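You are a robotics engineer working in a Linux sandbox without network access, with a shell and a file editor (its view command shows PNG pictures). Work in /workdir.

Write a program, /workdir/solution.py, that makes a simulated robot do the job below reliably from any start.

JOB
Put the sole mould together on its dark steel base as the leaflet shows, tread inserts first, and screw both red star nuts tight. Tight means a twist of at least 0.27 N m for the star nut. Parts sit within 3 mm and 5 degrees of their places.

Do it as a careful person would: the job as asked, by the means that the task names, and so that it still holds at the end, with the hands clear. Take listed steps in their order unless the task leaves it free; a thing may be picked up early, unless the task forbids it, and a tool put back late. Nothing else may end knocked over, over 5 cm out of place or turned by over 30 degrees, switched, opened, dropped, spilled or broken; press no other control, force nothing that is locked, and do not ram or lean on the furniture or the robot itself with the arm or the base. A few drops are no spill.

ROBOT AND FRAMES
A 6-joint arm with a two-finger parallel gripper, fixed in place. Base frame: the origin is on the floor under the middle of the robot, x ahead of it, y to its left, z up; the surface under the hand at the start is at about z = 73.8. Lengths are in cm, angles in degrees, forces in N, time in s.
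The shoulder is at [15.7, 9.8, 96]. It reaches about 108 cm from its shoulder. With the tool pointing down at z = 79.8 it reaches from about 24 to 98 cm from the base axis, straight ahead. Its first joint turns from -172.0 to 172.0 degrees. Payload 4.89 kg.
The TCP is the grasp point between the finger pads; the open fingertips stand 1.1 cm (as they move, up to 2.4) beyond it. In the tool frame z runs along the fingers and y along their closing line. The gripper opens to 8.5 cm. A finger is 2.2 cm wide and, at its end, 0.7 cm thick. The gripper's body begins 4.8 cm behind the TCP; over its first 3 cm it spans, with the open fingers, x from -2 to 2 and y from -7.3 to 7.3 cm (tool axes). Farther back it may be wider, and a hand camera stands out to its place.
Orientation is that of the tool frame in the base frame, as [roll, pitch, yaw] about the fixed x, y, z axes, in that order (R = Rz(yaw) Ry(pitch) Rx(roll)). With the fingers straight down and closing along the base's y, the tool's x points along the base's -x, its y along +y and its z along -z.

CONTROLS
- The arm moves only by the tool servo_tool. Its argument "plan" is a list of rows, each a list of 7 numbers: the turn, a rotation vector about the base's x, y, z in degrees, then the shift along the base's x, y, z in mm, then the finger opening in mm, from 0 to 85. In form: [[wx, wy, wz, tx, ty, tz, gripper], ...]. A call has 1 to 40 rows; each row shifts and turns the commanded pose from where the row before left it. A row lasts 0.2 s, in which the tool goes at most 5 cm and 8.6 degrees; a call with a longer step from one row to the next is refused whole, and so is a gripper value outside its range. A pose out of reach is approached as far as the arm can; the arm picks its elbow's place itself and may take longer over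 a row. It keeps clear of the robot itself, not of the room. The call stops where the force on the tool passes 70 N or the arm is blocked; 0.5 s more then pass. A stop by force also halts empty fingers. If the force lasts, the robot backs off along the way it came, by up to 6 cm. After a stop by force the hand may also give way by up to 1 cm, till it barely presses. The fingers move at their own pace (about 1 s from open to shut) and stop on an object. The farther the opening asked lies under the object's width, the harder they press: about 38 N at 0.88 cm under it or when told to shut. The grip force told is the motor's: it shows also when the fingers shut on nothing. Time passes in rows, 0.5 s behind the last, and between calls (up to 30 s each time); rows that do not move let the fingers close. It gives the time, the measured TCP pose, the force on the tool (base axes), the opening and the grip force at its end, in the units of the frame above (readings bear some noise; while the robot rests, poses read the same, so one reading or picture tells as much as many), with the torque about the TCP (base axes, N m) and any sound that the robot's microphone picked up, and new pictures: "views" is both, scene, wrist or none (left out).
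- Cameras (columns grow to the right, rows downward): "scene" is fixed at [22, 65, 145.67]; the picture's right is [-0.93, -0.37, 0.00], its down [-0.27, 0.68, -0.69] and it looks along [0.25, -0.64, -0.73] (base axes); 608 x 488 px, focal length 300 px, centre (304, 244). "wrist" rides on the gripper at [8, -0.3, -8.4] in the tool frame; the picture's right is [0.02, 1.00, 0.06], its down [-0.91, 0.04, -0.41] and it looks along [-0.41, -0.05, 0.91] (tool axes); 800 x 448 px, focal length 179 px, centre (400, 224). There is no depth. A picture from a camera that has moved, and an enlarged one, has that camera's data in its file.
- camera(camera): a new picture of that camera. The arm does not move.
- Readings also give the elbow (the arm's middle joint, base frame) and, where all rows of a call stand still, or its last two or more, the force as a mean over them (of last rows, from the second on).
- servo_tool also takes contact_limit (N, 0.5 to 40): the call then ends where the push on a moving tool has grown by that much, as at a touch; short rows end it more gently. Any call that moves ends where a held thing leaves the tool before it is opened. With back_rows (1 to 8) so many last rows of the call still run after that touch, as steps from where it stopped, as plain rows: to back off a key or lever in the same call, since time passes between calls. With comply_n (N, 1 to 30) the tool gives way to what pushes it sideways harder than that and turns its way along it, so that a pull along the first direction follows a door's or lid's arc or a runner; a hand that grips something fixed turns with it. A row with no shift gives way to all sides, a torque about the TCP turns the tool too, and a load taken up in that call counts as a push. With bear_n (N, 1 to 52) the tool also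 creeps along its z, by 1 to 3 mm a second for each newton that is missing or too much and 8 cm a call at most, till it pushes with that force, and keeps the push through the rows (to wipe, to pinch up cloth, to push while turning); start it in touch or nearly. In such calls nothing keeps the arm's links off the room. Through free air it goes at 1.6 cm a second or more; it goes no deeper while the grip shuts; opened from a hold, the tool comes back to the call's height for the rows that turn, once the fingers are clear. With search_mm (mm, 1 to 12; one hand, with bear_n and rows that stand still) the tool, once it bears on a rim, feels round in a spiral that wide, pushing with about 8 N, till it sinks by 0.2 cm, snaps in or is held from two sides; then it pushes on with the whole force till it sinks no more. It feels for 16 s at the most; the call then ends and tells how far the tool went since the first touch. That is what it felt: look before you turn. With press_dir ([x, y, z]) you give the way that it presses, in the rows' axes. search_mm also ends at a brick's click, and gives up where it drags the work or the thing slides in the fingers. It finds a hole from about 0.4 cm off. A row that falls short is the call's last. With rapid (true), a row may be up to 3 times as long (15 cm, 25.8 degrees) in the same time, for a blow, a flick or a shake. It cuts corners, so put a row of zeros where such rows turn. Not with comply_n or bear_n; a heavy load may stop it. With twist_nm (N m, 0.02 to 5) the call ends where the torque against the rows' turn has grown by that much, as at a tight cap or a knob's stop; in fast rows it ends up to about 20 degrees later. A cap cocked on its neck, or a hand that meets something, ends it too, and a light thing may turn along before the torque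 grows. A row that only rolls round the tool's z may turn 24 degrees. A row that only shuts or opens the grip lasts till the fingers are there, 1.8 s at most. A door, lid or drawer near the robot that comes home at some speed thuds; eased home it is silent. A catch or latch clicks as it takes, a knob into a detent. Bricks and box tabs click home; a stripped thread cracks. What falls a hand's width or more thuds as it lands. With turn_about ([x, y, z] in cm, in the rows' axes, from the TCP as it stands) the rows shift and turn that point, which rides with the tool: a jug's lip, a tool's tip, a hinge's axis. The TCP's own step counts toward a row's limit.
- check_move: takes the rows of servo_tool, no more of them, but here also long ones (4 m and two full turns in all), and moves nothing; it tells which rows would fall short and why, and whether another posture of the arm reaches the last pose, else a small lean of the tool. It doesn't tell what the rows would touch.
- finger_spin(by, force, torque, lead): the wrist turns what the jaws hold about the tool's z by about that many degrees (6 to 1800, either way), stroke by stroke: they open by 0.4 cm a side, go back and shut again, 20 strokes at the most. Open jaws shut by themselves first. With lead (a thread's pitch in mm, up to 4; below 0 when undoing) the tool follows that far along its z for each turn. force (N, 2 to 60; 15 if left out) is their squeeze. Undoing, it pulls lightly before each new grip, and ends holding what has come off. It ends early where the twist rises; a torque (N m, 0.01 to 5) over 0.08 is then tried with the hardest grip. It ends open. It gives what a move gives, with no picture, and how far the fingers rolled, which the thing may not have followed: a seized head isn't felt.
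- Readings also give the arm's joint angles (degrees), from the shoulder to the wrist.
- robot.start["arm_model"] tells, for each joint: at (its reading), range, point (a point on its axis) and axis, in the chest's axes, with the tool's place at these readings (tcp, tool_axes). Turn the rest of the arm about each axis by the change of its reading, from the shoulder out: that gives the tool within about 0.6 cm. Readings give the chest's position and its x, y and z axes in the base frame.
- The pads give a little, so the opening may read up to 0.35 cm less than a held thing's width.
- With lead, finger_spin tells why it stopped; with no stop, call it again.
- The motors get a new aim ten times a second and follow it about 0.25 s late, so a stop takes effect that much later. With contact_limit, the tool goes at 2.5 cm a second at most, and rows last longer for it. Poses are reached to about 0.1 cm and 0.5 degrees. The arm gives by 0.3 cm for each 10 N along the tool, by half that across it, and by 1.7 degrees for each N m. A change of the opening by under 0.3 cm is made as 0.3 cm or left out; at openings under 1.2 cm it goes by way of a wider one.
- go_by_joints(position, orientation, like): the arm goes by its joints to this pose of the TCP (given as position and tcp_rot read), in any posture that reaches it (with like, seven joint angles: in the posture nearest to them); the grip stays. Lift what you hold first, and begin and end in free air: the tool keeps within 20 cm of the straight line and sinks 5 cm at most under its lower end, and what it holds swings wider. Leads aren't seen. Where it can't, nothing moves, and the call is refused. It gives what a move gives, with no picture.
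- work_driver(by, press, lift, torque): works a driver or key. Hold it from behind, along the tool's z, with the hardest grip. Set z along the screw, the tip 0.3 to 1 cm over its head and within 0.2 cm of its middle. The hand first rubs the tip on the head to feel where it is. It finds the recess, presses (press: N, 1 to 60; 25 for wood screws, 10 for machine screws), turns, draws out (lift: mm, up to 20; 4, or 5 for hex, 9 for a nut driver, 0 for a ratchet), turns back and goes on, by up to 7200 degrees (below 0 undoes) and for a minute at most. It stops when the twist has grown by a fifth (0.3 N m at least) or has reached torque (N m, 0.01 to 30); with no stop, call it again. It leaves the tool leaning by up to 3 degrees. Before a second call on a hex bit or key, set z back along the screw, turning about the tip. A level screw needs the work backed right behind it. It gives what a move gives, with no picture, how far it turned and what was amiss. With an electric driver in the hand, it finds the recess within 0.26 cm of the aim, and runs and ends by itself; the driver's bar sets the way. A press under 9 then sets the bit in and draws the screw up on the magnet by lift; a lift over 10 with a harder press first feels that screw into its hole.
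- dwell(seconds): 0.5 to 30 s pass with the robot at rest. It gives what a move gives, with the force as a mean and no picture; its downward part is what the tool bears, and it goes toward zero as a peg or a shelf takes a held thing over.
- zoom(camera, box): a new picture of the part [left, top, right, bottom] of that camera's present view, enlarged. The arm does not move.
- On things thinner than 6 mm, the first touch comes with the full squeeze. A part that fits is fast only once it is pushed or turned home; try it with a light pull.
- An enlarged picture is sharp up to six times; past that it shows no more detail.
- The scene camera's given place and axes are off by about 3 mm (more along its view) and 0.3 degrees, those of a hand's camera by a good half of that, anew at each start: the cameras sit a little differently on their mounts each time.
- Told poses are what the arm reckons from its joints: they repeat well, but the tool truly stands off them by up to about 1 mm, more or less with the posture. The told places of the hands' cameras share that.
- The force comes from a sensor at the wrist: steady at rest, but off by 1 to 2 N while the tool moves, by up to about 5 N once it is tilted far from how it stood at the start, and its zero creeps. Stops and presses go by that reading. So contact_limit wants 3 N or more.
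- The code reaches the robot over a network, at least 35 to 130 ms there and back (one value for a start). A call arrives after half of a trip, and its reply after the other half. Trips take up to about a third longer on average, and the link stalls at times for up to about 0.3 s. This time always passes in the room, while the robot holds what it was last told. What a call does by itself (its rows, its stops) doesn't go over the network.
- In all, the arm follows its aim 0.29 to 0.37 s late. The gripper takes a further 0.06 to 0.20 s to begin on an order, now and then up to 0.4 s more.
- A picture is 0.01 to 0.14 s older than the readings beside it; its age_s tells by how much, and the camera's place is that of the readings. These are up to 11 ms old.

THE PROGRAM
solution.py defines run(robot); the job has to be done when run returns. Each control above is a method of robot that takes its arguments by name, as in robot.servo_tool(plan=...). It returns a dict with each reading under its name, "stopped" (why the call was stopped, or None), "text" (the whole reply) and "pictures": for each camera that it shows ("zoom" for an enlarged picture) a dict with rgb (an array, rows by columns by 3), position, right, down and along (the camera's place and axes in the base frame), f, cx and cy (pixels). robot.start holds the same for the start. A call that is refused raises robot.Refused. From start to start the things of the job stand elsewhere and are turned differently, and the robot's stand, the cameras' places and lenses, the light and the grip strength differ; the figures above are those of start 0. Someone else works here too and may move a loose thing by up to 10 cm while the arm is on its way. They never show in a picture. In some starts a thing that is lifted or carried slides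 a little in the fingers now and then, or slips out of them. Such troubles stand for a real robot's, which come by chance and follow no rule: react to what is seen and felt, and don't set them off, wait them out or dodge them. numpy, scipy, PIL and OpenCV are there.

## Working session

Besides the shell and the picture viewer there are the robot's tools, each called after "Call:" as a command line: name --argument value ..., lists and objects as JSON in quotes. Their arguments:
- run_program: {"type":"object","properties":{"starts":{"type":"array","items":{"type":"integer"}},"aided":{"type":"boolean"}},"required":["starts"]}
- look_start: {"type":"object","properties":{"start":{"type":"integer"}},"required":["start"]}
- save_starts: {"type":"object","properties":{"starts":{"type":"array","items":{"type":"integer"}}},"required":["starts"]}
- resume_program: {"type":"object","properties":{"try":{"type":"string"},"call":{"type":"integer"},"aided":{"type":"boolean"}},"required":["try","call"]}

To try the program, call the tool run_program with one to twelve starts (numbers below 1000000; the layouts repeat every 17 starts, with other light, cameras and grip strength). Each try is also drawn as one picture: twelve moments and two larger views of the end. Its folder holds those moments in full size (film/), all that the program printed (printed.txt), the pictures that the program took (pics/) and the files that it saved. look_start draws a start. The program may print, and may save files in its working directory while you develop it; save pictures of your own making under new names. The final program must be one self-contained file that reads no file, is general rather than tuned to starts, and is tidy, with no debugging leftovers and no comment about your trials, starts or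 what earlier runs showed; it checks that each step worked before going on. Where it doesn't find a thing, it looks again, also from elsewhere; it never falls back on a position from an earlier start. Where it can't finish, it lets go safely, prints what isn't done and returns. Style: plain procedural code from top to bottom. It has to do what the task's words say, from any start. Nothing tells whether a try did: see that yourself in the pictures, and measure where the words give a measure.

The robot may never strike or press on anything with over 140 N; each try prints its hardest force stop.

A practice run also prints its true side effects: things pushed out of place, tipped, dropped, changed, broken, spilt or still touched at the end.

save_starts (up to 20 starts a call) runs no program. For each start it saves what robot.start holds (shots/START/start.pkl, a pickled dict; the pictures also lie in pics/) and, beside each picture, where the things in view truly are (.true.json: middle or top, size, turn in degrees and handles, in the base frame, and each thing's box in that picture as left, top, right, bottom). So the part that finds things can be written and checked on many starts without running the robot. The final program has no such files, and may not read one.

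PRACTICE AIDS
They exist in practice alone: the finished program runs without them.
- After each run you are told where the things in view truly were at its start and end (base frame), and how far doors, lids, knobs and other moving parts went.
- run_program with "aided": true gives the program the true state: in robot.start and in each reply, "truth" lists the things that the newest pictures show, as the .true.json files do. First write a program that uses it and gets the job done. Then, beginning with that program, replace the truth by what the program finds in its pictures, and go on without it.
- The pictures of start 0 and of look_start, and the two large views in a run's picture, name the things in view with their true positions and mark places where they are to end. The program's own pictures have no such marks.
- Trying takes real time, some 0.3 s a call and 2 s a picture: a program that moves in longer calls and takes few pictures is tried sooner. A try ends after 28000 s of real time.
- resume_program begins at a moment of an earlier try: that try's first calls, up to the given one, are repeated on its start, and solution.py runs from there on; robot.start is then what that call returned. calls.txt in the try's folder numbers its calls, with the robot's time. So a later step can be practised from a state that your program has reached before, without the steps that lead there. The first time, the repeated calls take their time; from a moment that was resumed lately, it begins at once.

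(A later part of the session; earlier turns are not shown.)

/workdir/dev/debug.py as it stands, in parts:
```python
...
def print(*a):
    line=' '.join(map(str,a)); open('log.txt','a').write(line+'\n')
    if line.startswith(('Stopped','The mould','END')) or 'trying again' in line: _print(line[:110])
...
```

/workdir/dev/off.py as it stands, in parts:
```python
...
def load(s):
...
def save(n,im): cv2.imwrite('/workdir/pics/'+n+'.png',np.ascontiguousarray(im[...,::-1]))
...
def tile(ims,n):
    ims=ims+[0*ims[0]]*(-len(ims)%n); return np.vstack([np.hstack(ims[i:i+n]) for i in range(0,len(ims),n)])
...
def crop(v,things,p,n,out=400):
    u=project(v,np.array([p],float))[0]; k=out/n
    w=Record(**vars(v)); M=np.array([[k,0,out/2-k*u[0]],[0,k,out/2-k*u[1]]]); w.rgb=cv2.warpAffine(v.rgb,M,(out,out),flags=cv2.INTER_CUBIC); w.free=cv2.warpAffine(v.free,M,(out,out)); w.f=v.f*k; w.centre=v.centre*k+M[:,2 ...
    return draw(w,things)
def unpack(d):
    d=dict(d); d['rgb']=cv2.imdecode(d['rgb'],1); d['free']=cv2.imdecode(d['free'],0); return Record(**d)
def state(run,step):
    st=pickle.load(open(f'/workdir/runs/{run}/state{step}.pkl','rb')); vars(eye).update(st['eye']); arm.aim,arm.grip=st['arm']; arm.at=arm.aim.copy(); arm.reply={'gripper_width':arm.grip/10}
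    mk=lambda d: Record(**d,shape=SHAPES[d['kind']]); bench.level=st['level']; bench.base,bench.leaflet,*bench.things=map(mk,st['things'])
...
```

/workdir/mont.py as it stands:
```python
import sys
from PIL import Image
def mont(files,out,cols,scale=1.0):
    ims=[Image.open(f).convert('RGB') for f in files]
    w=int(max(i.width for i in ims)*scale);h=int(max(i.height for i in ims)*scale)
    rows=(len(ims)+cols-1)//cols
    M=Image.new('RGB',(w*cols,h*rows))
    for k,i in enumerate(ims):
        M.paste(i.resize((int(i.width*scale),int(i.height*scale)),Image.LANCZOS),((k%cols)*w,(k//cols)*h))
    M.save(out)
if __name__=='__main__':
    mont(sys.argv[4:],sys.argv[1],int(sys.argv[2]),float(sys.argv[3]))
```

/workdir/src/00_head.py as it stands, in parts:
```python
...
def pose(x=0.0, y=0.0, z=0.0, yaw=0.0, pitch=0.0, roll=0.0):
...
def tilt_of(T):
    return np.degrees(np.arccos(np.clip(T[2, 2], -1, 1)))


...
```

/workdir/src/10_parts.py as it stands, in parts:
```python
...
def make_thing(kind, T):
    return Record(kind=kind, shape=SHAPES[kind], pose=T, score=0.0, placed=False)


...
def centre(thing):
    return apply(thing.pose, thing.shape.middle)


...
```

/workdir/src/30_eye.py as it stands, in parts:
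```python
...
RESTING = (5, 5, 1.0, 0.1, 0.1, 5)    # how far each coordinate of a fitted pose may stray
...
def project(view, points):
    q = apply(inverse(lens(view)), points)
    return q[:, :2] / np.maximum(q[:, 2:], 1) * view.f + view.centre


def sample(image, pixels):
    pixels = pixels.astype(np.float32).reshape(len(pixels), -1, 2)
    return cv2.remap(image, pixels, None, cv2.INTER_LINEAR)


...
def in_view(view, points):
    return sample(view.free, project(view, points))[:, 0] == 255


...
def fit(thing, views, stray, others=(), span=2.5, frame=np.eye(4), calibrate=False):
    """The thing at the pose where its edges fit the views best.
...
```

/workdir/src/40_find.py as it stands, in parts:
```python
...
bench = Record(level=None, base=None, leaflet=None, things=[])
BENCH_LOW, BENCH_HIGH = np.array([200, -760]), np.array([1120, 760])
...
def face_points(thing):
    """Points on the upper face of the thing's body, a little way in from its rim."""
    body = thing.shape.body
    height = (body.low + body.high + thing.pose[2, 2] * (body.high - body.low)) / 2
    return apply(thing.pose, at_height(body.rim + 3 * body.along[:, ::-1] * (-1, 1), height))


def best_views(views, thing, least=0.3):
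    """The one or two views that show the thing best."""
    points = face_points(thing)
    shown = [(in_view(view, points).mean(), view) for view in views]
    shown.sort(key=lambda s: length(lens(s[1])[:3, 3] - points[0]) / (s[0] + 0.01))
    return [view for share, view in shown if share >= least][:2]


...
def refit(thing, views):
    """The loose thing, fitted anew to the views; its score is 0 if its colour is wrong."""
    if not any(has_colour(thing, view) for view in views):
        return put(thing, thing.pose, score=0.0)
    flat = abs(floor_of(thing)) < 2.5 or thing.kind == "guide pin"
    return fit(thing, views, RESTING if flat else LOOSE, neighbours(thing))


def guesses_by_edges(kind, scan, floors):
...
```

Call:
run_program --starts '[20,21,23,25,26]'

```text
start 20: the program ran to its end; ended at 324 s after 172 calls; force stops 0; side effects: none; picture: runs/015_start20/film.png
truly, at the start (base frame, cm): toe tread insert middle [72.4, 42.3, 75.3], turned -23.0 degrees; waist tread insert middle [88.9, 28.5, 75.3], turned 77.0 degrees; heel tread insert middle [46.1, 38.9, 75.3], turned 36.0 degrees; copper size slug middle [68.6, -15.6, 75.5], turned -53.0 degrees; green dotted mould wall middle [61.7, -35.1, 75.5], turned 111.0 degrees; orange dotted mould wall middle [57.7, 24.0, 75.5], turned -76.0 degrees; mould top plate middle [38.1, -34.7, 76.0], turned -114.0 degrees; guide pin middle [71.6, 32.5, 77.7], turned 179.0 degrees; guide pin middle [71.5, 27.5, 77.7], turned 179.0 degrees; vent pin middle [66.7, 35.4, 75.8], turned -73.0 degrees; sprue bush middle [66.5, -3.6, 76.4], turned 55.0 degrees; clamp collar middle [49.8, 29.7, 75.3], turned 109.0 degrees; guide pin middle [75.6, -31.6, 77.7], turned 179.0 degrees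; guide pin middle [75.5, -36.6, 77.7], turned 179.0 degrees; vent pin middle [66.5, -47.1, 75.5], turned -160.0 degrees; clamp collar middle [47.2, 4.2, 75.3], turned -15.0 degrees
truly, at the end (base frame, cm): toe tread insert middle [72.4, 42.3, 75.3], turned -23.0 degrees; waist tread insert middle [92.5, 28.7, 75.3], turned 91.0 degrees; heel tread insert middle [46.1, 38.9, 75.3], turned 36.0 degrees; copper size slug middle [68.6, -15.6, 75.5], turned -53.0 degrees; green dotted mould wall middle [61.7, -35.1, 75.5], turned 111.0 degrees; orange dotted mould wall middle [57.7, 24.0, 75.5], turned -76.0 degrees; mould top plate middle [38.1, -34.7, 76.0], turned -114.0 degrees; guide pin middle [71.6, 32.5, 77.7], turned 179.0 degrees; guide pin middle [71.5, 27.5, 77.7], turned 179.0 degrees; vent pin middle [66.7, 35.4, 75.8], turned -73.0 degrees; sprue bush middle [66.5, -3.6, 76.4], turned 55.0 degrees; clamp collar middle [49.8, 29.7, 75.3], turned 109.0 degrees; clamp collar middle [47.2, 4.2, 75.3], turned -15.0 degrees; star nut middle [42.5, 0.0, 75.9], turned 33.0 degrees; star nut middle [53.7, 9.3, 75.9], turned -101.0 degrees; mould leaflet middle [87.3, 1.2, 88.1], turned -94.0 degrees
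waist insert: the fingers did not close on it; trying again
waist insert: the fingers did not close on it; trying again
waist insert: the fingers did not close on it; trying again
waist insert: the fingers did not close on it; trying again
waist insert: the fingers did not close on it; trying again
waist insert: the fingers did not close on it; trying again
waist insert: the fingers did not close on it; trying again
waist insert: the fingers did not close on it; trying again
waist insert: the fingers did not close on it; trying again
waist insert: the fingers did not close on it; trying again
Stopped: the waist insert could not be put in its seat. Not done: waist insert, heel insert, toe insert, size 
END calls 172 real 257 cpu 33

start 21: the program ran to its end; ended at 2005 s after 901 calls; force stops 0; side effects: wj mould vent0 on the floor; wj mould vent1 on the floor; picture: runs/015_start21/film.png
truly, at the start (base frame, cm): toe tread insert middle [48.3, 1.2, 74.5], turned 52.0 degrees; waist tread insert middle [79.0, 39.2, 74.5], turned -7.0 degrees; heel tread insert middle [71.0, 35.1, 74.5], turned -5.0 degrees; copper size slug middle [58.1, -33.0, 74.7], turned 99.0 degrees; green dotted mould wall middle [72.1, -19.8, 74.8], turned -88.0 degrees; orange dotted mould wall middle [43.9, 9.9, 74.8], turned -5.0 degrees; mould top plate middle [38.2, -46.0, 75.3], turned -61.0 degrees; guide pin middle [78.0, 20.5, 77.0], turned 173.0 degrees; vent pin middle [73.3, 21.9, 75.1], turned -1.0 degrees; sprue bush middle [56.8, 29.5, 75.7], turned -158.0 degrees; clamp collar middle [67.8, 8.7, 74.5], turned -88.0 degrees; guide pin middle [76.1, -38.7, 77.0], turned 173.0 degrees; guide pin middle [75.6, -43.6, 77.0], turned 173.0 degrees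; vent pin middle [70.2, -21.4, 76.5], turned 76.0 degrees; clamp collar middle [67.0, 15.1, 74.5], turned 134.0 degrees; star nut middle [52.4, 16.9, 75.1], turned -103.0 degrees
truly, at the end (base frame, cm): toe tread insert middle [58.9, -17.9, 76.9], turned -97.0 degrees; copper size slug middle [59.6, -12.5, 77.1], turned 124.0 degrees; green dotted mould wall middle [56.8, -11.7, 77.2], turned -97.0 degrees; orange dotted mould wall middle [62.5, -12.4, 77.2], turned -96.0 degrees; mould top plate middle [59.5, -12.0, 79.1], turned -97.0 degrees; guide pin middle [56.0, -4.6, 77.2], turned 139.0 degrees; guide pin middle [64.8, -5.6, 77.2], turned 141.0 degrees; sprue bush middle [57.7, 29.6, 75.7], turned -154.0 degrees; clamp collar middle [67.8, 8.7, 74.5], turned -88.0 degrees; guide pin middle [63.2, -19.5, 77.2], turned -175.0 degrees; clamp collar middle [67.0, 15.1, 74.5], turned 134.0 degrees; star nut middle [52.4, 16.9, 75.1], turned -103.0 degrees; star nut middle [49.5, -16.5, 75.1], turned -141.0 degrees
sprue bush: it does not go into its seat; trying again
sprue bush: it does not go into its seat; trying again
sprue bush: it does not go into its seat; trying again
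sprue bush: it does not go into its seat; trying again
sprue bush: it does not go into its seat; trying again
sprue bush: it does not go into its seat; trying again
sprue bush: it does not go into its seat; trying again
sprue bush: it does not go into its seat; trying again
sprue bush: it does not go into its seat; trying again
sprue bush: it does not go into its seat; trying again
Stopped: the sprue bush could not be put in its seat. Not done: sprue bush, collar, collar, star nut, star nut
END calls 901 real 5566 cpu 56

start 23: the program ran to its end; ended at 1259 s after 564 calls; force stops 0; side effects: none; picture: runs/015_start23/film.png
truly, at the start (base frame, cm): toe tread insert middle [94.2, -20.9, 75.4], turned -119.0 degrees; waist tread insert middle [84.4, 40.1, 75.4], turned 163.0 degrees; heel tread insert middle [56.8, 39.5, 75.4], turned 174.0 degrees; copper size slug middle [75.1, 27.0, 75.6], turned -155.0 degrees; green dotted mould wall middle [76.5, -30.2, 75.7], turned 80.0 degrees; orange dotted mould wall middle [67.0, 44.3, 75.7], turned -62.0 degrees; mould top plate middle [44.9, -24.8, 76.2], turned 66.0 degrees; guide pin middle [75.7, 47.4, 77.9], turned -177.0 degrees; guide pin middle [76.0, 42.4, 77.9], turned -177.0 degrees; vent pin middle [56.3, 45.7, 76.0], turned 136.0 degrees; sprue bush middle [57.6, 25.5, 76.6], turned 168.0 degrees; clamp collar middle [78.3, 53.5, 75.4], turned 66.0 degrees; guide pin middle [83.8, -16.3, 77.9], turned -177.0 degrees; vent pin middle [70.0, -26.8, 76.0], turned -12.0 degrees; clamp collar middle [55.8, 60.4, 75.4], turned -166.0 degrees; star nut middle [39.0, 17.8, 76.0], turned 58.0 degrees
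truly, at the end (base frame, cm): green dotted mould wall middle [60.3, 7.2, 78.1], turned -87.0 degrees; orange dotted mould wall middle [66.1, 7.3, 78.1], turned -87.0 degrees; mould top plate middle [63.1, 7.3, 80.0], turned 93.0 degrees; guide pin middle [58.4, 14.0, 78.1], turned 172.0 degrees; guide pin middle [67.3, 14.5, 78.1], turned 168.0 degrees; vent pin middle [62.8, 12.5, 79.8], turned 14.0 degrees; sprue bush middle [63.1, 7.3, 80.7], turned 141.0 degrees; clamp collar middle [62.7, 18.4, 80.0], turned 39.0 degrees; guide pin middle [67.9, 0.5, 78.1], turned -162.0 degrees; guide pin middle [59.1, 0.0, 78.1], turned -162.0 degrees; vent pin middle [63.3, 2.1, 79.8], turned -56.0 degrees; clamp collar middle [63.6, -3.8, 80.0], turned 137.0 degrees; star nut middle [63.7, -3.8, 81.5], turned -114.0 degrees; star nut middle [62.6, 18.3, 81.5], turned -138.0 degrees; mould leaflet middle [94.5, 8.8, 88.2], turned -87.0 degrees
toe insert: it could not be lifted; trying again
toe insert: it could not be lifted; trying again
toe insert: the fingers did not close on it; trying again
toe insert: the fingers did not close on it; trying again
toe insert: it does not go into its seat; trying again
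The mould is assembled and both star nuts are tight.
END calls 564 real 1130 cpu 48

start 25: the program ran to its end; ended at 1048 s after 441 calls; force stops 0; side effects: none; picture: runs/015_start25/film.png
truly, at the start (base frame, cm): toe tread insert middle [46.7, -4.9, 74.3], turned -5.0 degrees; waist tread insert middle [63.8, 55.0, 74.3], turned -9.0 degrees; heel tread insert middle [39.4, 22.6, 74.3], turned -9.0 degrees; copper size slug middle [86.4, -25.9, 74.5], turned 167.0 degrees; green dotted mould wall middle [55.0, -14.6, 74.5], turned 18.0 degrees; orange dotted mould wall middle [63.7, 38.4, 74.5], turned -84.0 degrees; mould top plate middle [50.2, -38.2, 75.0], turned -94.0 degrees; guide pin middle [68.5, 45.3, 76.7], turned -177.0 degrees; guide pin middle [68.7, 40.3, 76.7], turned -177.0 degrees; vent pin middle [74.2, 32.8, 74.8], turned 8.0 degrees; sprue bush middle [46.3, 49.4, 75.4], turned 2.0 degrees; clamp collar middle [46.6, 44.5, 74.3], turned 64.0 degrees; guide pin middle [76.4, -18.4, 76.7], turned -177.0 degrees; guide pin middle [76.7, -23.4, 76.7], turned -177.0 degrees; clamp collar middle [45.9, 8.7, 74.3], turned -22.0 degrees; star nut middle [34.4, 9.3, 74.9], turned -14.0 degrees
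truly, at the end (base frame, cm): green dotted mould wall middle [53.0, 5.1, 76.9], turned -87.0 degrees; orange dotted mould wall middle [58.6, 5.4, 76.9], turned -87.0 degrees; mould top plate middle [55.8, 5.2, 78.8], turned -87.0 degrees; guide pin middle [51.1, 12.0, 76.9], turned 152.0 degrees; guide pin middle [59.9, 12.4, 76.9], turned 168.0 degrees; vent pin middle [55.5, 10.4, 78.6], turned -80.0 degrees; sprue bush middle [55.8, 5.3, 79.5], turned -54.0 degrees; clamp collar middle [56.3, -5.9, 78.9], turned 6.0 degrees; guide pin middle [60.6, -1.6, 76.9], turned -163.0 degrees; guide pin middle [51.8, -2.0, 76.9], turned -163.0 degrees; vent pin middle [56.0, 0.1, 78.6], turned -154.0 degrees; clamp collar middle [55.2, 16.3, 78.9], turned -20.0 degrees; star nut middle [56.3, -5.9, 80.4], turned 157.0 degrees; star nut middle [55.3, 16.3, 80.4], turned 74.0 degrees; mould leaflet middle [87.3, 6.5, 87.1], turned -89.0 degrees
orange wall: it is no longer where it was; trying again
The mould is assembled and both star nuts are tight.
END calls 441 real 924 cpu 44

start 26: the program ran to its end; ended at 288 s after 179 calls; force stops 0; side effects: none; picture: runs/015_start26/film.png
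truly, at the start (base frame, cm): toe tread insert middle [38.8, 24.4, 74.2], turned -137.0 degrees; waist tread insert middle [76.0, 42.4, 74.2], turned 40.0 degrees; heel tread insert middle [69.0, -2.9, 74.2], turned 47.0 degrees; copper size slug middle [65.8, 9.0, 74.4], turned -101.0 degrees; green dotted mould wall middle [83.6, -50.2, 74.4], turned 81.0 degrees; orange dotted mould wall middle [54.3, 30.2, 74.4], turned -57.0 degrees; mould top plate middle [34.9, -11.2, 74.9], turned 130.0 degrees; guide pin middle [68.8, 32.3, 76.6], turned 179.0 degrees; guide pin middle [68.8, 27.3, 76.6], turned 179.0 degrees; sprue bush middle [69.8, 47.1, 75.3], turned 126.0 degrees; clamp collar middle [32.0, 7.6, 74.2], turned 81.0 degrees; guide pin middle [73.3, -31.7, 76.6], turned 179.0 degrees; guide pin middle [73.2, -36.7, 76.6], turned 179.0 degrees; vent pin middle [68.3, -13.4, 74.7], turned -42.0 degrees; clamp collar middle [60.8, -26.5, 74.2], turned -161.0 degrees; star nut middle [81.9, 29.0, 74.8], turned -169.0 degrees
truly, at the end (base frame, cm): toe tread insert middle [54.0, -12.8, 76.6], turned -91.0 degrees; waist tread insert middle [53.9, -7.4, 76.6], turned -90.0 degrees; heel tread insert middle [54.0, -1.7, 76.6], turned -90.0 degrees; copper size slug middle [65.8, 9.0, 74.4], turned -101.0 degrees; green dotted mould wall middle [83.6, -50.2, 74.4], turned 81.0 degrees; orange dotted mould wall middle [54.3, 30.2, 74.4], turned -57.0 degrees; mould top plate middle [34.9, -11.2, 74.9], turned 130.0 degrees; guide pin middle [68.8, 32.3, 76.6], turned 179.0 degrees; guide pin middle [68.8, 27.3, 76.6], turned 179.0 degrees; vent pin middle [78.2, 22.7, 74.7], turned -18.0 degrees; sprue bush middle [69.8, 47.1, 75.3], turned 126.0 degrees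; clamp collar middle [32.0, 7.6, 74.2], turned 81.0 degrees; guide pin middle [73.2, -36.7, 76.6], turned 179.0 degrees; vent pin middle [68.3, -13.4, 74.7], turned -42.0 degrees; clamp collar middle [60.8, -26.5, 74.2], turned -161.0 degrees; star nut middle [81.9, 29.0, 74.8], turned -169.0 degrees
size slug: the fingers did not close on it; trying again
size slug: it is no longer where it was; trying again
size slug: the fingers did not close on it; trying again
size slug: there is no room to grip it; trying again
size slug: there is no room to grip it; trying again
size slug: there is no room to grip it; trying again
size slug: there is no room to grip it; trying again
size slug: there is no room to grip it; trying again
size slug: there is no room to grip it; trying again
size slug: there is no room to grip it; trying again
Stopped: the size slug could not be put in its seat. Not done: size slug, guide pin, guide pin, guide pin, gui
END calls 179 real 276 cpu 50
```

```bash
cd /workdir/runs && head -16 015_start20/log.txt | cut -c1-230; echo; grep -n -A14 "step 3" 015_start26/log.txt | cut -c1-230; head -2 015_start26/log.txt; ls 015_start26/*slug*.jpg; cd .. && python mont.py pics/a.png 2 0.75 runs/015_start20/d00[01]*.jpg $(ls runs/015_start26/*slug*.jpg | head -2)
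```

```text
base 0.776264949402024 [564.56 -66.89 772.29] -90.71245798974886 [-3.8  -0.84  1.88] [-0.13 -0.01 -0.11]
world 20 leaflet 0.92 missing [] odd [('vent pin', 90, 0)] min score 0.89
== step 0 calls 35 real 93 cpu 24
waist insert t 53.4 calls 35 at [889.85 288.   752.73] tilt 0 cost 33.8 pick [ 885.2   282.25  778.61 -102.65  -30.     10.  ] gaps 6 6 put [563.12 -66.05 802.94  89.29 -30.     0.  ] depth 7
  close look 0.96 [0.29 0.32 0.33] [-0.01  0.    0.06]
  at pick [ 0.25  0.16 -0.07] [-0.15 -0.23  0.04] [-1.5, 0.4, -1.3]
  gripped 41.2 of 51.5 0.1 [-1.7, 0.6, -1.3]
waist insert: the fingers did not close on it; trying again
waist insert t 102.4 calls 50 at [893.55 287.81 753.15] tilt 0 cost 33.8 pick [ 889.04  281.96  779.03 -101.31  -30.     10.  ] gaps 6 6 put [563.12 -66.04 802.94  89.28 -29.99   0.01] depth 7
  close look 0.96 [0.38 0.29 0.09] [-0.    0.    0.03]
  at pick [-0.54  0.16  0.13] [0.02 0.08 0.13] [-1.8, 0.1, -1.2]
  gripped 41.2 of 51.5 0.1 [-1.5, 0.2, -1.4]
waist insert: the fingers did not close on it; trying again
waist insert t 127.3 calls 63 at [897.13 287.73 752.87] tilt 0 cost 33.8 pick [892.77 281.76 778.76 -99.84 -30.    10.  ] gaps 6 6 put [563.12 -66.04 802.94  89.28 -29.98   0.02] depth 7
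  close look 0.95 [ 0.09 -0.    0.28] [-0.01  0.    0.2 ]
  at pick [-0.19 -0.21  0.59] [-0.02 -0.17  0.24] [-2.0, 0.7, -1.3]

33:== step 3 calls 92 real 171 cpu 28
34-size slug t 165.8 calls 92 at [686.62 174.15 770.07] tilt 4 cost 5.8 pick [690.62 174.13 792.84  -0.3   -0.    -0.  ] gaps 6 6 put [541.78 -75.62 789.75 -30.58  -3.57   0.45] depth 9
35-  close look 0.47 [ 0.75 -0.93 -0.12] [-0.57 -5.05 -0.32]
36-  at pick [-0.23 -0.2   0.22] [-0.3  0.2 -0.2] [-0.4, -0.2, 0.3]
37-  gripped 5.6 of 16.0 0.0 [-0.3, 0.0, 0.6]
38-size slug: the fingers did not close on it; trying again
39-size slug t 192.4 calls 110 at [605.26 235.77 755.22] tilt 1 cost 5.4 pick [605.26 235.77 777.99  15.72   0.     0.  ] gaps 6 6 put [539.21 -74.01 789.54 -30.58  -1.15   0.26] depth 9
40-  close look 0.0 [0. 0. 0.] [0. 0. 0.]
41-size slug: it is no longer where it was; trying again
42-size slug t 203.4 calls 118 at [686.7  171.68 765.45] tilt 4 cost 5.6 pick [686.7  171.68 788.22  -0.2   -0.     0.  ] gaps 6 6 put [539.25 -75.6  789.5  -30.58   0.96   3.65] depth 9
43-  close look 0.57 [-1.08  0.84 -0.25] [-2.18 -4.58  0.44]
44-  at pick [ 0.62  0.27 -0.04] [-0.1  0.2 -0.3] [-0.3, 0.3, 0.6]
45-  gripped 6.9 of 16.0 0.1 [-0.6, -0.2, 0.1]
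46-size slug: the fingers did not close on it; trying again
47-world 20 leaflet 0.86 missing ['size slug'] odd [('heel insert', 0, 24), ('waist insert', 0, 24), ('toe insert', 0, 24), ('sprue bush', 180, 0), ('size slug', 8, 21)] min score 0.39
base 0.7571530758226037 [539.7  -70.16 760.28] -90.58001346904872 [-0.39 -0.27  1.73] [-0.14  0.04  0.04]
world 20 leaflet 0.86 missing [] odd [('sprue bush', 180, 0), ('size slug', 4, 27)] min score 0.55
015_start26/d009_pick_sizeslug.jpg
015_start26/d010_pick_sizeslug.jpg
015_start26/d011_pick_sizeslug.jpg
```

View /workdir/pics/a.png

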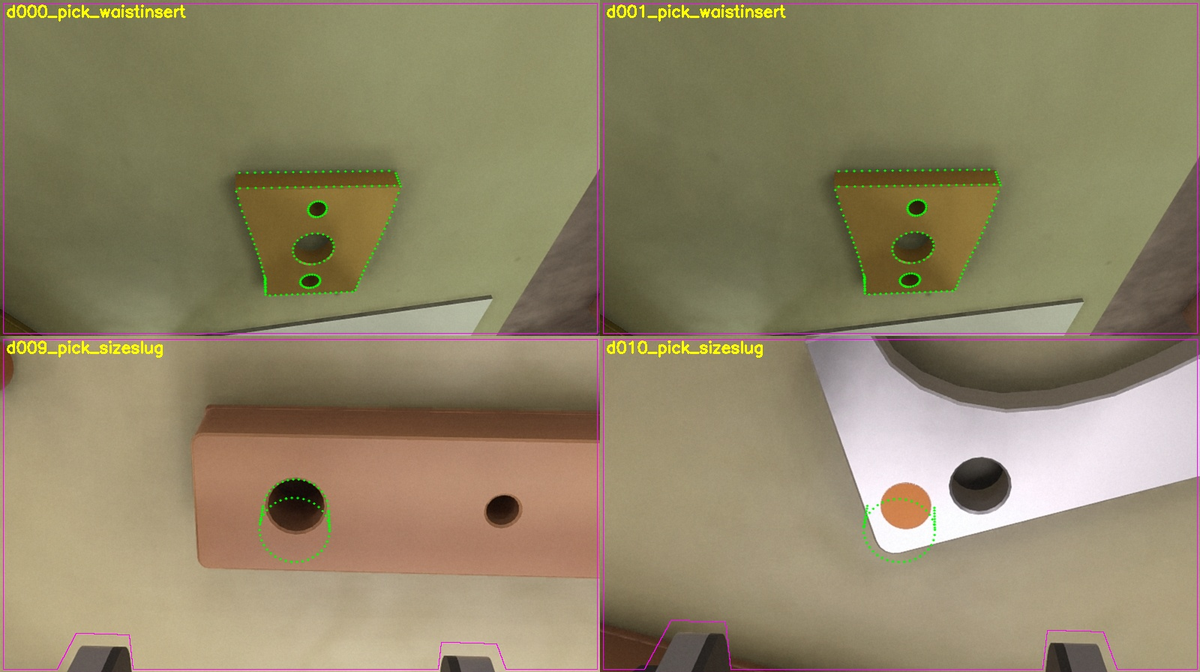

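```bash
cd /workdir/dev && cat >> off.py <<'E'
def surveyed(run,i=0):
    fs=sorted(glob.glob(f'/workdir/runs/{run}/survey*.pkl'),key=lambda f:int(f.split('survey')[-1][:-4]))
    return [unpack(d) for d in pickle.load(open(fs[i],'rb'))]
def hsv(t,v):
    P=face_points(t); P=P[in_view(v,P)]; c=sample(v.rgb,project(v,P)); return np.median(cv2.cvtColor(c.astype(np.float32),cv2.COLOR_RGB2HSV)[:,0],0)
E
cat > t15.py <<'E'
from off import *
run='015_start26'; state(run,0); V=surveyed(run)
for t in bench.things:
    if t.kind in('sprue bush','size slug'): print(t.kind,centre(t),t.score)
ims=[]
for kind,p in (('size slug',(658,90)),('sprue bush',(698,471))):
    t=make_thing(kind,pose(*p,bench.level)); bv=best_views(V,t); f=fit(t,bv,RESTING); print(kind,f.score,centre(f),[hsv(f,v) for v in bv])
    ims+=[crop(v,[],centre(t),70,300) for v in bv]
    scan=Record(views=V,low=BENCH_LOW,high=BENCH_HIGH,plans={})
    for sh,T in guesses_by_edges(kind,scan,[0]):
        t=make_thing(kind,T); bv=best_views(V,t); print('  ',round(sh,2),centre(t),round(tilt_of(T)),round(refit(t,bv).score,2))
save('a',tile(ims,4))
E
python t15.py
```

```text
sprue bush [658.6   91.49 740.94] 0.6266666666666667
size slug [686.62 174.15 770.07] 0.5547445255474452
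size slug 0.993103448275862 [658.35  91.18 743.09] [array([ 22.83,   0.63, 147.  ], dtype=float32), array([ 29.27,   0.41, 249.5 ], dtype=float32)]
   0.85 [993.5  531.5  742.78] 0 0.6
   0.75 [441.5  583.5  744.22] 90 0.0
   0.74 [685.5  471.5  742.78] 0 0.0
   0.74 [403.5  583.5  744.22] 90 0.0
   0.74 [387.5  585.5  744.22] 90 0.0
   0.73 [929.5  579.5  744.22] 90 0.64
   0.72 [499.5  583.5  744.22] 90 0.31
   0.71 [447.5  583.5  744.22] 90 0.0
   0.71 [397.5  585.5  744.22] 90 0.47
   0.71 [409.5  585.5  744.22] 90 0.0
sprue bush 0.8407079646017699 [698.41 471.66 763.33] [array([ 58.87,   0.22, 253.  ], dtype=float32), array([ 60.  ,   0.22, 247.  ], dtype=float32)]
   1.0 [705.5  471.5  741.28] 180 0.0
   0.98 [ 615.5  -258.5   763.28] 0 0.0
   0.98 [699.5  471.5  763.28] 0 0.0
   0.95 [659.5   91.5  741.28] 180 0.63
   0.87 [661.5   97.5  763.28] 0 0.58
   0.86 [ 683.5  -134.5   741.28] 180 0.64
   0.83 [655.5   93.5  741.28] 180 0.57
   0.79 [779.5  225.5  741.28] 180 0.0
   0.75 [ 525.5  -218.5   763.28] 0 0.49
   0.74 [661.5   95.5  741.28] 180 0.48
```

View /workdir/pics/a.png

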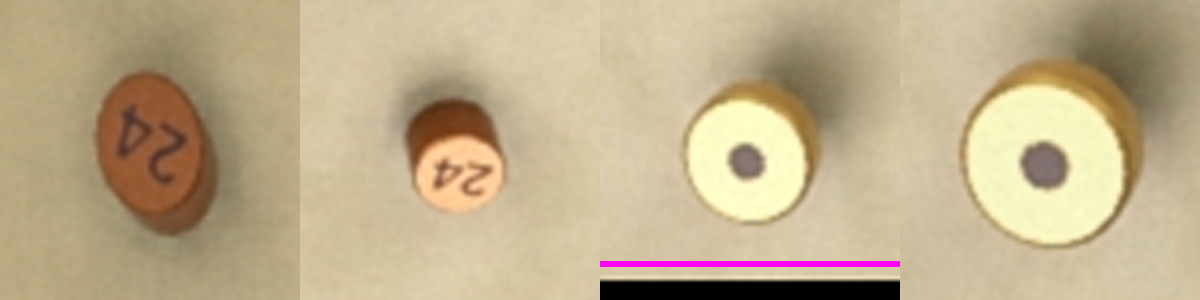

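```bash
cd /workdir/runs && for k in "close look" "hold" "after"; do echo $k $(cat 015_start2[135]/log.txt | grep "^  $k" | sed "s/  $k //" | cut -d' ' -f1 | sort -n | head -14 | tr '\n' ' '); done; grep -h "^world" 015*/log.txt | cut -c1-200 | head -12; cd ../dev; python - <<'E'
import pickle
for f in 'ab':
    for s,(th,L) in pickle.load(open(f'world{f}.pkl','rb')).items(): print(s,[(k,round(float(sc),2)) for k,p,sc in th if sc<0.75],end='; ')
E
echo; cd ../runs; grep -A32 "step 2 " 015_start23/log.txt | cut -c1-190 | grep -v "close look"; grep -A8 "step 8 " 015_start25/log.txt | cut -c1-190
```

```text
close look 0.45 0.55 0.68 0.73 0.73 0.76 0.81 0.82 0.85 0.87 0.88 0.89 0.89 0.9
hold 0.79 0.8 0.8 0.81 0.81 0.82 0.82 0.83 0.83 0.83 0.83 0.83 0.84 0.84
after 0.81 0.82 0.83 0.85 0.86 0.88 0.89 0.89 0.89 0.9 0.9 0.91 0.91 0.91
world 20 leaflet 0.92 missing [] odd [('vent pin', 90, 0)] min score 0.89
world 20 leaflet 0.92 missing [] odd [('vent pin', 2, 14)] min score 0.74
world 20 leaflet 0.95 missing [] odd [('vent pin', 180, 0)] min score 0.79
world 20 leaflet 0.93 missing [] odd [] min score 0.75
world 20 leaflet 0.86 missing [] odd [('sprue bush', 180, 0), ('size slug', 4, 27)] min score 0.55
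world 20 leaflet 0.86 missing ['size slug'] odd [('heel insert', 0, 24), ('waist insert', 0, 24), ('toe insert', 0, 24), ('sprue bush', 180, 0), ('size slug', 8, 21)] min score 0.39
world 20 leaflet 0.86 missing [] odd [('heel insert', 0, 24), ('waist insert', 0, 24), ('toe insert', 0, 24), ('sprue bush', 180, 0), ('size slug', 10, 17)] min score 0.56
0 []; 1 []; 2 [('collar', 0.69), ('size slug', 0.75), ('vent pin', 0.66)]; 3 []; 4 []; 5 []; 6 [('rack', 0.53), ('star nut', 0.67), ('star nut', 0.65), ('sprue bush', 0.73), ('vent pin', 0.69), ('guide pin', 0.65)]; 7 []; 8 []; 9 []; 10 []; 11 []; 12 []; 13 []; 14 []; 15 []; 16 [('rack', 0.68), ('orange wall', 0.74), ('size slug', 0.73)]; 
== step 2 calls 70 real 136 cpu 24
toe insert t 124.2 calls 70 at [ 943.26 -206.51  754.16] tilt 0 cost 17.3 pick [ 946.95 -198.69  775.02   60.73  -20.      0.  ] gaps 6 3 put [633.93  26.09 798.97  92.67 -20.     0.  ] dept
  at pick [-0.3   0.21  0.05] [-0.27  0.15  0.44] [0.0, 0.0, 0.5]
  gripped 57.1 of 57.3 64.2 [-0.2, -0.6, 3.5]
   !! stopped 79 stopped in row 4: the held thing left the tool; the commanded pose is now the measured one
  set down False 47.699999999999996 [ 947.1 -198.7  790.9] 137.7 79
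toe insert: it could not be lifted; trying again
toe insert t 148.1 calls 86 at [ 933.97 -201.03  754.26] tilt 0 cost 17.3 pick [ 937.24 -193.03  775.12   63.72  -20.      0.  ] gaps 6 3 put [633.92  26.09 798.97  92.67 -20.     0.  ] dept
  at pick [0.58 0.87 0.77] [0.08 0.17 0.09] [-0.3, 0.1, 0.3]
  gripped 57.5 of 57.3 71.1 [1.1, -0.2, 1.1]
   !! stopped 98 stopped in row 3: the held thing left the tool; the commanded pose is now the measured one
  set down False 47.199999999999996 [ 936.9 -192.3  786.4] 164.3 98
toe insert: it could not be lifted; trying again
toe insert t 174.7 calls 105 at [ 932.44 -199.52  765.59] tilt 6 cost 18.8 pick [ 933.41 -195.94  784.72 -114.83   37.      0.  ] gaps 6 6 put [633.21  19.28 797.43 -84.89  42.32   4.04] dep
  at pick [-0.03  0.21 -0.73] [-0.31  0.23  0.08] [-0.1, 1.0, 1.1]
  gripped 47.2 of 57.3 0.0 [-0.2, 0.7, 0.9]
toe insert: the fingers did not close on it; trying again
toe insert t 198.6 calls 118 at [ 931.96 -200.54  758.98] tilt 8 cost 17.7 pick [ 935.18 -191.84  777.     65.81  -20.     -0.  ] gaps 6 3 put [633.42  24.05 797.23  93.37 -28.14  -2.04] dep
  at pick [ 0.31 -0.15  0.37] [ 0.    0.   -0.41] [-0.2, 0.2, 0.4]
   !! stopped 126 stopped in row 1: the held thing left the tool; the commanded pose is now the measured one
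  gripped 47.2 of 57.3 0.1 [-0.3, 0.2, 1.0]
toe insert: the fingers did not close on it; trying again
toe insert t 220.4 calls 132 at [ 932.43 -200.13  758.14] tilt 8 cost 17.8 pick [ 934.59 -194.19  776.32   64.31  -30.      0.  ] gaps 6 6 put [633.56  21.1  796.97  93.82 -38.14  -2.28] dep
  at pick [-0.27 -0.22  0.04] [-0.09  0.04 -0.28] [-0.2, 0.4, 1.1]
  gripped 57.1 of 57.3 64.5 [-0.2, 0.9, 0.8]
  lifted 57.1 [-0.4, 0.5, -1.6] [0.0, -0.07, -0.05]
  hold 0.83 [-0.65 -0.07 -2.56] [-0.05 16.75  0.41] 57.1
  over [ 0.21  0.32 10.63] [ 0.23  0.19 -0.63] [-1.4, 5.8, 17.5] 246.8
== step 8 calls 187 real 292 cpu 31
drag [622.06 293.98 763.24   6.11   0.     0.  ] [-35.   0.   0.]
  close look 0.73 [0.36 0.45 0.15] [-0.   -0.   -0.05]
  at pick [-0.28  0.12  0.19] [0.2  0.03 0.03] [-0.3, 0.0, 0.3]
  gripped 19.3 of 17.9 65.7 [-4.3, 0.0, 1.5]
orange wall t 333.1 calls 197 at [610.61 389.12 745.18] tilt 0 cost 7.4 pick [611.71 401.73 766.06  96.    -0.     0.  ] gaps 6 3 put [596.44  69.72 789.37  92.78   0.2    0.01] depth 32
  close look 0.94 [18.   -3.67 -0.64] [ -0.2    0.   -10.24]
orange wall: it is no longer where it was; trying again
orange wall t 338.7 calls 200 at [628.61 385.45 744.54] tilt 0 cost 10.2 pick [631.94 397.67 765.37  85.76  -0.     0.  ] gaps 3 3 put [596.44  69.65 789.37  92.78   0.     0.  ] depth 32
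```

```bash
cd /workdir/runs && grep -A62 "step 9 " 015_start21/log.txt | cut -c1-210 | grep -v "at pick\|lifted"
```

```text
== step 9 calls 210 real 317 cpu 31
  examine [(0.99, 0, 13.3), (0.99, 0, 13.3), (0.83, 180, 0.0), (0.99, 0, 12.9)]
vent pin t 359.3 calls 215 at [ 702.49 -214.04  768.58] tilt 0 cost 3.0 pick [ 702.49 -214.04  786.88  -30.36   -0.     -0.  ] gaps 6 6 put [ 510.89 -332.3   773.56  -45.      0.06   -0.02] depth 0
  close look 0.97 [ 0.08 -0.1   0.18] [-0.01  0.22  0.01]
  gripped 14.1 of 13.9 38.5 [0.5, -0.2, 1.1]
  hold 0.96 [-0.31 -0.07 -0.13] [-0.   -1.36 -0.  ] 14.1
  over [-0.73  0.23  1.93] [-0.07  0.32  0.01] [-0.3, 0.1, 0.5] 382.8
  down [-0.73  0.03 -0.57] drop 0 [0.2, 0.5, 1.1] [-0.07, 0.02, 0.0] None 384.4
  after 1.0 [-1.55  0.95 -0.  ] [-0.    0.    0.03]
green wall t 387.9 calls 236 at [ 712.09 -197.45  748.3 ] tilt 0 cost 6.0 pick [ 707.91 -194.71  769.41  -88.14   -0.      0.  ] gaps 6 6 put [ 555.79 -112.01  793.38  -96.68   -0.01   -0.  ] depth 32
  close look 0.91 [ 0.34  0.03 -0.14] [-0.01 -0.    0.06]
  gripped 30.3 of 29.8 50.0 [0.5, 0.9, 0.4]
  hold 0.89 [ 0.37 -0.16  0.26] [ 0.   -0.33 -0.01] 30.3
  over [ 0.33 -0.16 34.72] [-0.31  0.14 -0.12] [-0.1, 0.2, -2.9] 409.1
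  down [-0.17 -0.36  4.32] drop 5.0 [0.0, 0.2, -2.1] [0.0, 0.01, 0.02] None 413.3
  after 0.93 [-0.36 -0.45  0.  ] [-0.  -0.   0.5]
== step 10 calls 255 real 368 cpu 33
top plate t 417.2 calls 255 at [ 381.5  -460.24  745.27] tilt 0 cost 3.0 pick [ 381.51 -460.24  773.51  -60.6    -0.     -0.  ] gaps 6 6 put [ 596.04 -120.75  811.51  -96.68   -0.01   -0.  ] depth 26
  close look 0.97 [0. 0. 0.] [0. 0. 0.]
  gripped 27.9 of 28.0 49.4 [-0.1, 0.1, 1.6]
  hold 0.81 [ 0.17 -0.11  0.63] [ 0.25  0.34 -0.01] 27.9
  over [ 0.32 -0.32 28.57] [ 0.05  0.05 -0.01] [-0.1, 0.4, -2.4] 441.4
  down [ 0.02 -0.22 -0.43] drop 0.0 [0.2, 0.4, -2.1] [-0.08, 0.06, 0.0] None 445.5
  after 0.81 [ 0.08 -0.2  -0.  ] [-0.    0.    0.02]
== step 11 calls 275 real 394 cpu 34
  examine [(1.0, 0, -0.1), (1.0, 0, -0.1), (0.62, 90, -0.0), (0.6, 90, 0.1)]
vent pin t 457.0 calls 280 at [ 509.41 -331.37  755.17] tilt 0 cost 3.6 pick [ 509.41 -331.37  773.47  -45.05   -0.      0.  ] gaps 6 6 put [602.09 -69.11 811.56 -81.68  -0.     0.  ] depth 8
  close look 0.99 [ 0.05 -0.05 -0.02] [-0.   0.  -0.1]
  gripped 14.1 of 13.9 37.8 [-0.2, 0.1, 0.8]
  hold 0.94 [-0.15 -0.05  0.03] [ 0.   -1.27 -0.  ] 14.1
  over [ 0.54  0.09 10.95] [0.2  0.23 0.  ] [-0.5, 0.1, 0.3] 481.1
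  down [-0.06  0.09  0.15] drop 0.7 [-0.3, 0.1, 1.0] [0.0, -0.05, 0.01] None 483.5
  after 1.0 [-0.4   0.09 -0.  ] [-0.    0.    0.01]
== step 12 calls 301 real 425 cpu 36
  examine [(1.0, 0, -0.2), (1.0, 0, -0.2), (0.59, 90, 0.1), (0.57, 90, 0.1)]
vent pin t 495.4 calls 306 at [732.48 218.88 755.02] tilt 0 cost 3.6 pick [732.48 218.88 773.32  -0.01  -0.    -0.  ] gaps 6 6 put [ 590.   -172.4   811.57  -81.68   -0.      0.  ] depth 8
  close look 0.99 [0.37 0.05 0.05] [-0.    0.   -0.01]
  gripped 14.1 of 13.9 40.3 [-0.5, 0.0, 0.7]
  hold 0.94 [-0.16 -0.02  0.14] [-0.01 -0.9  -0.  ] 14.1
  over [ 0.78  0.09 10.56] [-0.22  0.06  0.1 ] [-0.2, 0.3, 0.4] 518.8
  down [ 0.48  0.09 -0.24] drop 0.5 [-0.2, -0.1, 1.0] [0.0, -0.06, 0.01] None 521.1
  after 1.0 [ 0.3   0.41 -0.  ] [-0.    0.    0.01]
== step 13 calls 325 real 457 cpu 37
sprue bush t 524.4 calls 325 at [567.78 295.24 768.23] tilt 0 cost 3.6 pick [567.78 295.24 787.73  14.89  -0.     0.  ] gaps 6 6 put [ 596.04 -120.75  827.77  -21.68   -0.      0.  ] depth 22
  close look 0.93 [ 0.23 -0.01  0.02] [-0.   -0.    0.05]
  gripped 23.7 of 23.9 44.5 [-0.1, 0.5, 1.0]
  hold 0.9 [-0.3  -0.13  0.37] [ 0.05 -1.7   0.  ] 23.7
  over [ 0.02 -0.16 24.8 ] [ 0.17  0.04 -0.01] [-0.3, 0.4, -0.1] 549.7
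  down [ 0.92 -0.76 17.8 ] drop 0.3 [-0.3, -0.4, 1.0] [0.03, -0.11, 0.0] stopped in row 9: the force on the tool  552.1
  search [ 2.02 -1.56 15.8 ] [0.4, 3.1, 8.3] [0.08, -0.07, 0.06] 569.4 ['the tool went since the first touch: [0.13, -0.12, -0.22]']
  hold 0.83 [-0.61  0.   -0.02] [0.01 0.1  0.  ] 23.7
```

```bash
cd /workdir/runs && grep -A60 "step 13 " 015_start21/log.txt | cut -c1-170 | grep -v "at pick\|lifted\|over\|close\|gripped" | sed -n 7,28p; grep "!!" 015_start21/log.txt | head -5; grep -A62 "step 2 " 015_start23/log.txt | cut -c1-170 | sed -n 34,62p | grep -v "close look\|at pick"; grep -h -A4 "^top plate" 015*/log.txt | grep lifted; cd ..; python mont.py pics/a.png 2 0.75 $(ls runs/015_start21/*topplate*.jpg) $(ls runs/015_start21/*hold_sprue*.jpg | sed -n '1p;6p') $(ls runs/015_start23/*pick_toe*.jpg | sed -n '4p')
```

```text
  down [ 1.02 -0.79 20.2 ] drop 0.3 [-0.2, 0.2, 1.5] [-0.04, -0.06, 0.0] stopped in row 7: the force on the tool  579.9
  search [ 1.32 -1.29 16.4 ] [1.2, 1.2, 7.7] [0.04, 0.01, 0.06] 597.2 ['the tool went since the first touch: [0.05, -0.05, -0.38]']
  hold 0.85 [0.11 0.23 0.36] [-0.02  0.08  0.  ] 23.7
  down [ 0.32 -0.44 19.85] drop 0.0 [0.0, -0.3, 1.1] [0.05, -0.08, 0.01] stopped in row 7: the force on the tool  607.7
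  search [ 0.52 -0.64 16.05] [0.3, 3.1, 8.4] [0.08, -0.07, 0.06] 625.1 ['the tool went since the first touch: [0.06, -0.04, -0.38]']
  hold 0.85 [0.05 0.06 0.15] [-0.02 -0.63 -0.  ] 23.7
  down [ 0.08  0.31 19.29] drop 0.0 [0.8, 0.3, 0.3] [-0.09, -0.07, 0.05] stopped in row 8: the force on the tool  635.6
  search [ 0.58 -0.39 15.69] [0.3, 2.0, 6.1] [0.06, -0.07, 0.11] 653.0 ['the tool went since the first touch: [0.05, -0.07, -0.34]']
  set down True 23.700000000000003 [ 595.6 -121.3  860.1] 656.3 375
sprue bush: it does not go into its seat; trying again
sprue bush t 675.9 calls 385 at [567.97 294.56 768.09] tilt 2 cost 3.9 pick [567.97 294.56 787.59  14.95  -0.     0.  ] gaps 6 6 put [ 596.77 -121.01  827.75  -21.68    2
  hold 0.79 [-0.34  0.16 -0.24] [ 0.02  2.25 -0.01] 24.0
  down [-0.18 -0.12 20.63] drop 0.4 [0.1, 0.3, 1.5] [-0.04, 0.0, 0.03] stopped in row 7: the force on the tool  700.0
  search [ 0.02  0.28 16.93] [0.3, -0.6, 9.2] [0.02, -0.05, -0.1] 717.4 ['the tool went since the first touch: [0.01, 0.02, -0.37]']
  hold 0.8 [-0.34 -0.   -0.04] [ 0.09 -0.18  0.  ] 23.7
  down [-0.11  0.5  18.87] drop 0.4 [-0.5, 0.2, -0.6] [-0.03, -0.08, 0.01] stopped in row 8: the force on the tool  728.0
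  search [-0.71  0.5  16.07] [-1.1, -1.8, 7.1] [-0.12, 0.03, -0.09] 745.4 ['the tool went since the first touch: [-0.11, 0.01, -0.33]']
  hold 0.91 [0.09 0.03 0.39] [ 0.09 -2.38  0.01] 23.7
  down [ 0.37  0.2  19.89] drop 0.4 [0.4, 0.8, 1.6] [-0.1, 0.02, 0.0] stopped in row 7: the force on the tool  754.0
  search [ 0.07 -0.3  16.29] [2.8, 1.7, 8.2] [-0.04, -0.2, -0.08] 771.4 ['the tool went since the first touch: [-0.02, -0.04, -0.36]']
  hold 0.88 [-0.64 -0.3  -0.01] [0.1  0.12 0.  ] 23.7
  down [ 0.4   0.5  19.87] drop 0.4 [-0.8, 0.4, 1.8] [-0.1, -0.16, 0.01] stopped in row 7: the force on the tool  781.9
   !! 648 heard: thud, thud, thud, thud
   !! 760 heard: thud, thud, thud
  down [ 0.01 -0.98  9.23] drop 0.5 [0.2, 0.8, 1.1] [-0.15, 0.01, 0.0] stopped in row 5: the force on the tool  248.3
  search [-0.69 -0.78  9.03] [1.9, 0.1, 7.3] [-0.05, -0.1, -0.1] 265.6 ['the tool went since the first touch: [-0.05, -0.02, -0.01]']
  hold 0.87 [1.1  0.03 0.38] [-0.01  0.26  0.2 ] 56.7
  over [ 0.08 -0.11 10.01] [-0.2   0.1  -0.08] [0.0, 1.3, -0.5] 271.3
  down [0.08 0.09 7.81] drop 0 [0.0, 1.1, 0.6] [-0.17, -0.02, 0.02] stopped in row 6: the force on the tool  272.9
  search [-2.72 -1.41  8.11] [2.4, 0.7, 5.3] [-0.03, -0.15, 0.0] 290.2 ['the tool went since the first touch: [-0.25, -0.13, 0.01]']
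  hold 0.83 [ 0.21 -0.01  0.53] [-0.01  0.33  0.51] 56.5
  over [-0.07 -0.38  9.35] [0.19 0.24 0.13] [0.1, 1.0, -0.4] 297.6
  down [-0.07 -0.58  7.45] drop 0 [0.1, 1.0, 1.7] [-0.12, -0.05, 0.05] stopped in row 6: the force on the tool  299.3
  search [-1.67 -1.98  7.75] [1.0, -0.1, 7.7] [-0.13, -0.17, 0.03] 316.5 ['the tool went since the first touch: [-0.16, -0.13, 0.05]']
  hold 0.9 [-0.77 -0.03  0.45] [ 0.01  0.11 -0.08] 55.6
  over [0.58 0.26 9.63] [-0.05 -0.37  0.12] [0.2, 1.2, -0.3] 324.0
  down [-0.42  0.46  8.03] drop 0 [-0.2, 0.8, 1.2] [-0.14, -0.04, 0.03] stopped in row 5: the force on the tool  325.6
  search [ 0.98 -1.74 10.43] [-0.3, 0.9, 2.1] [-0.17, -0.03, 0.0] 336.3 ['the tool went since the first touch: [0.14, -0.2, 0.23]', 'stopped in row 3: the held thing left
  set down False 46.8 [635.   14.8 811.7] 340.1 181
toe insert: it does not go into its seat; trying again
toe insert t 351.5 calls 188 at [641.95  43.28 787.49] tilt 1 cost 8.2 pick [644.81  49.61 802.65  60.64  -0.     0.  ] gaps 6 3 put [634.33  24.43 793.26  92.67   0.1   
  gripped 58.4 of 57.3 75.7 [-0.5, -0.1, 0.9]
  lifted 58.4 [0.2, -0.1, -2.1] [0.04, 0.05, -0.01]
  hold 0.91 [ 0.37 -0.06  0.07] [ 0.   -0.42  0.54] 58.4
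  over [ 0.02 -1.03  9.56] [0.39 0.28 0.09] [0.2, 0.0, -1.7] 374.7
  down [-0.08 -0.43  1.86] drop 2.3 [0.3, -0.4, -1.2] [0.07, 0.01, 0.01] None 376.6
  after 0.92 [-0.42 -0.14  0.  ] [ 0.    0.   -0.13]
== step 3 calls 210 real 364 cpu 32
size slug t 379.8 calls 210 at [751.34 270.04 756.33] tilt 0 cost 5.4 pick [751.34 270.04 779.1   45.15  -0.     0.  ] gaps 6 6 put [631.4   68.31 803.02 -12.33   0.    -
  lifted 27.9 [-0.5, 0.1, -3.0] [-0.01, -0.08, 0.0]
  lifted 27.9 [0.5, -0.9, -11.5] [0.14, 0.09, -0.01]
  lifted 28.0 [-0.3, -0.1, -3.8] [0.01, -0.03, -0.01]
```

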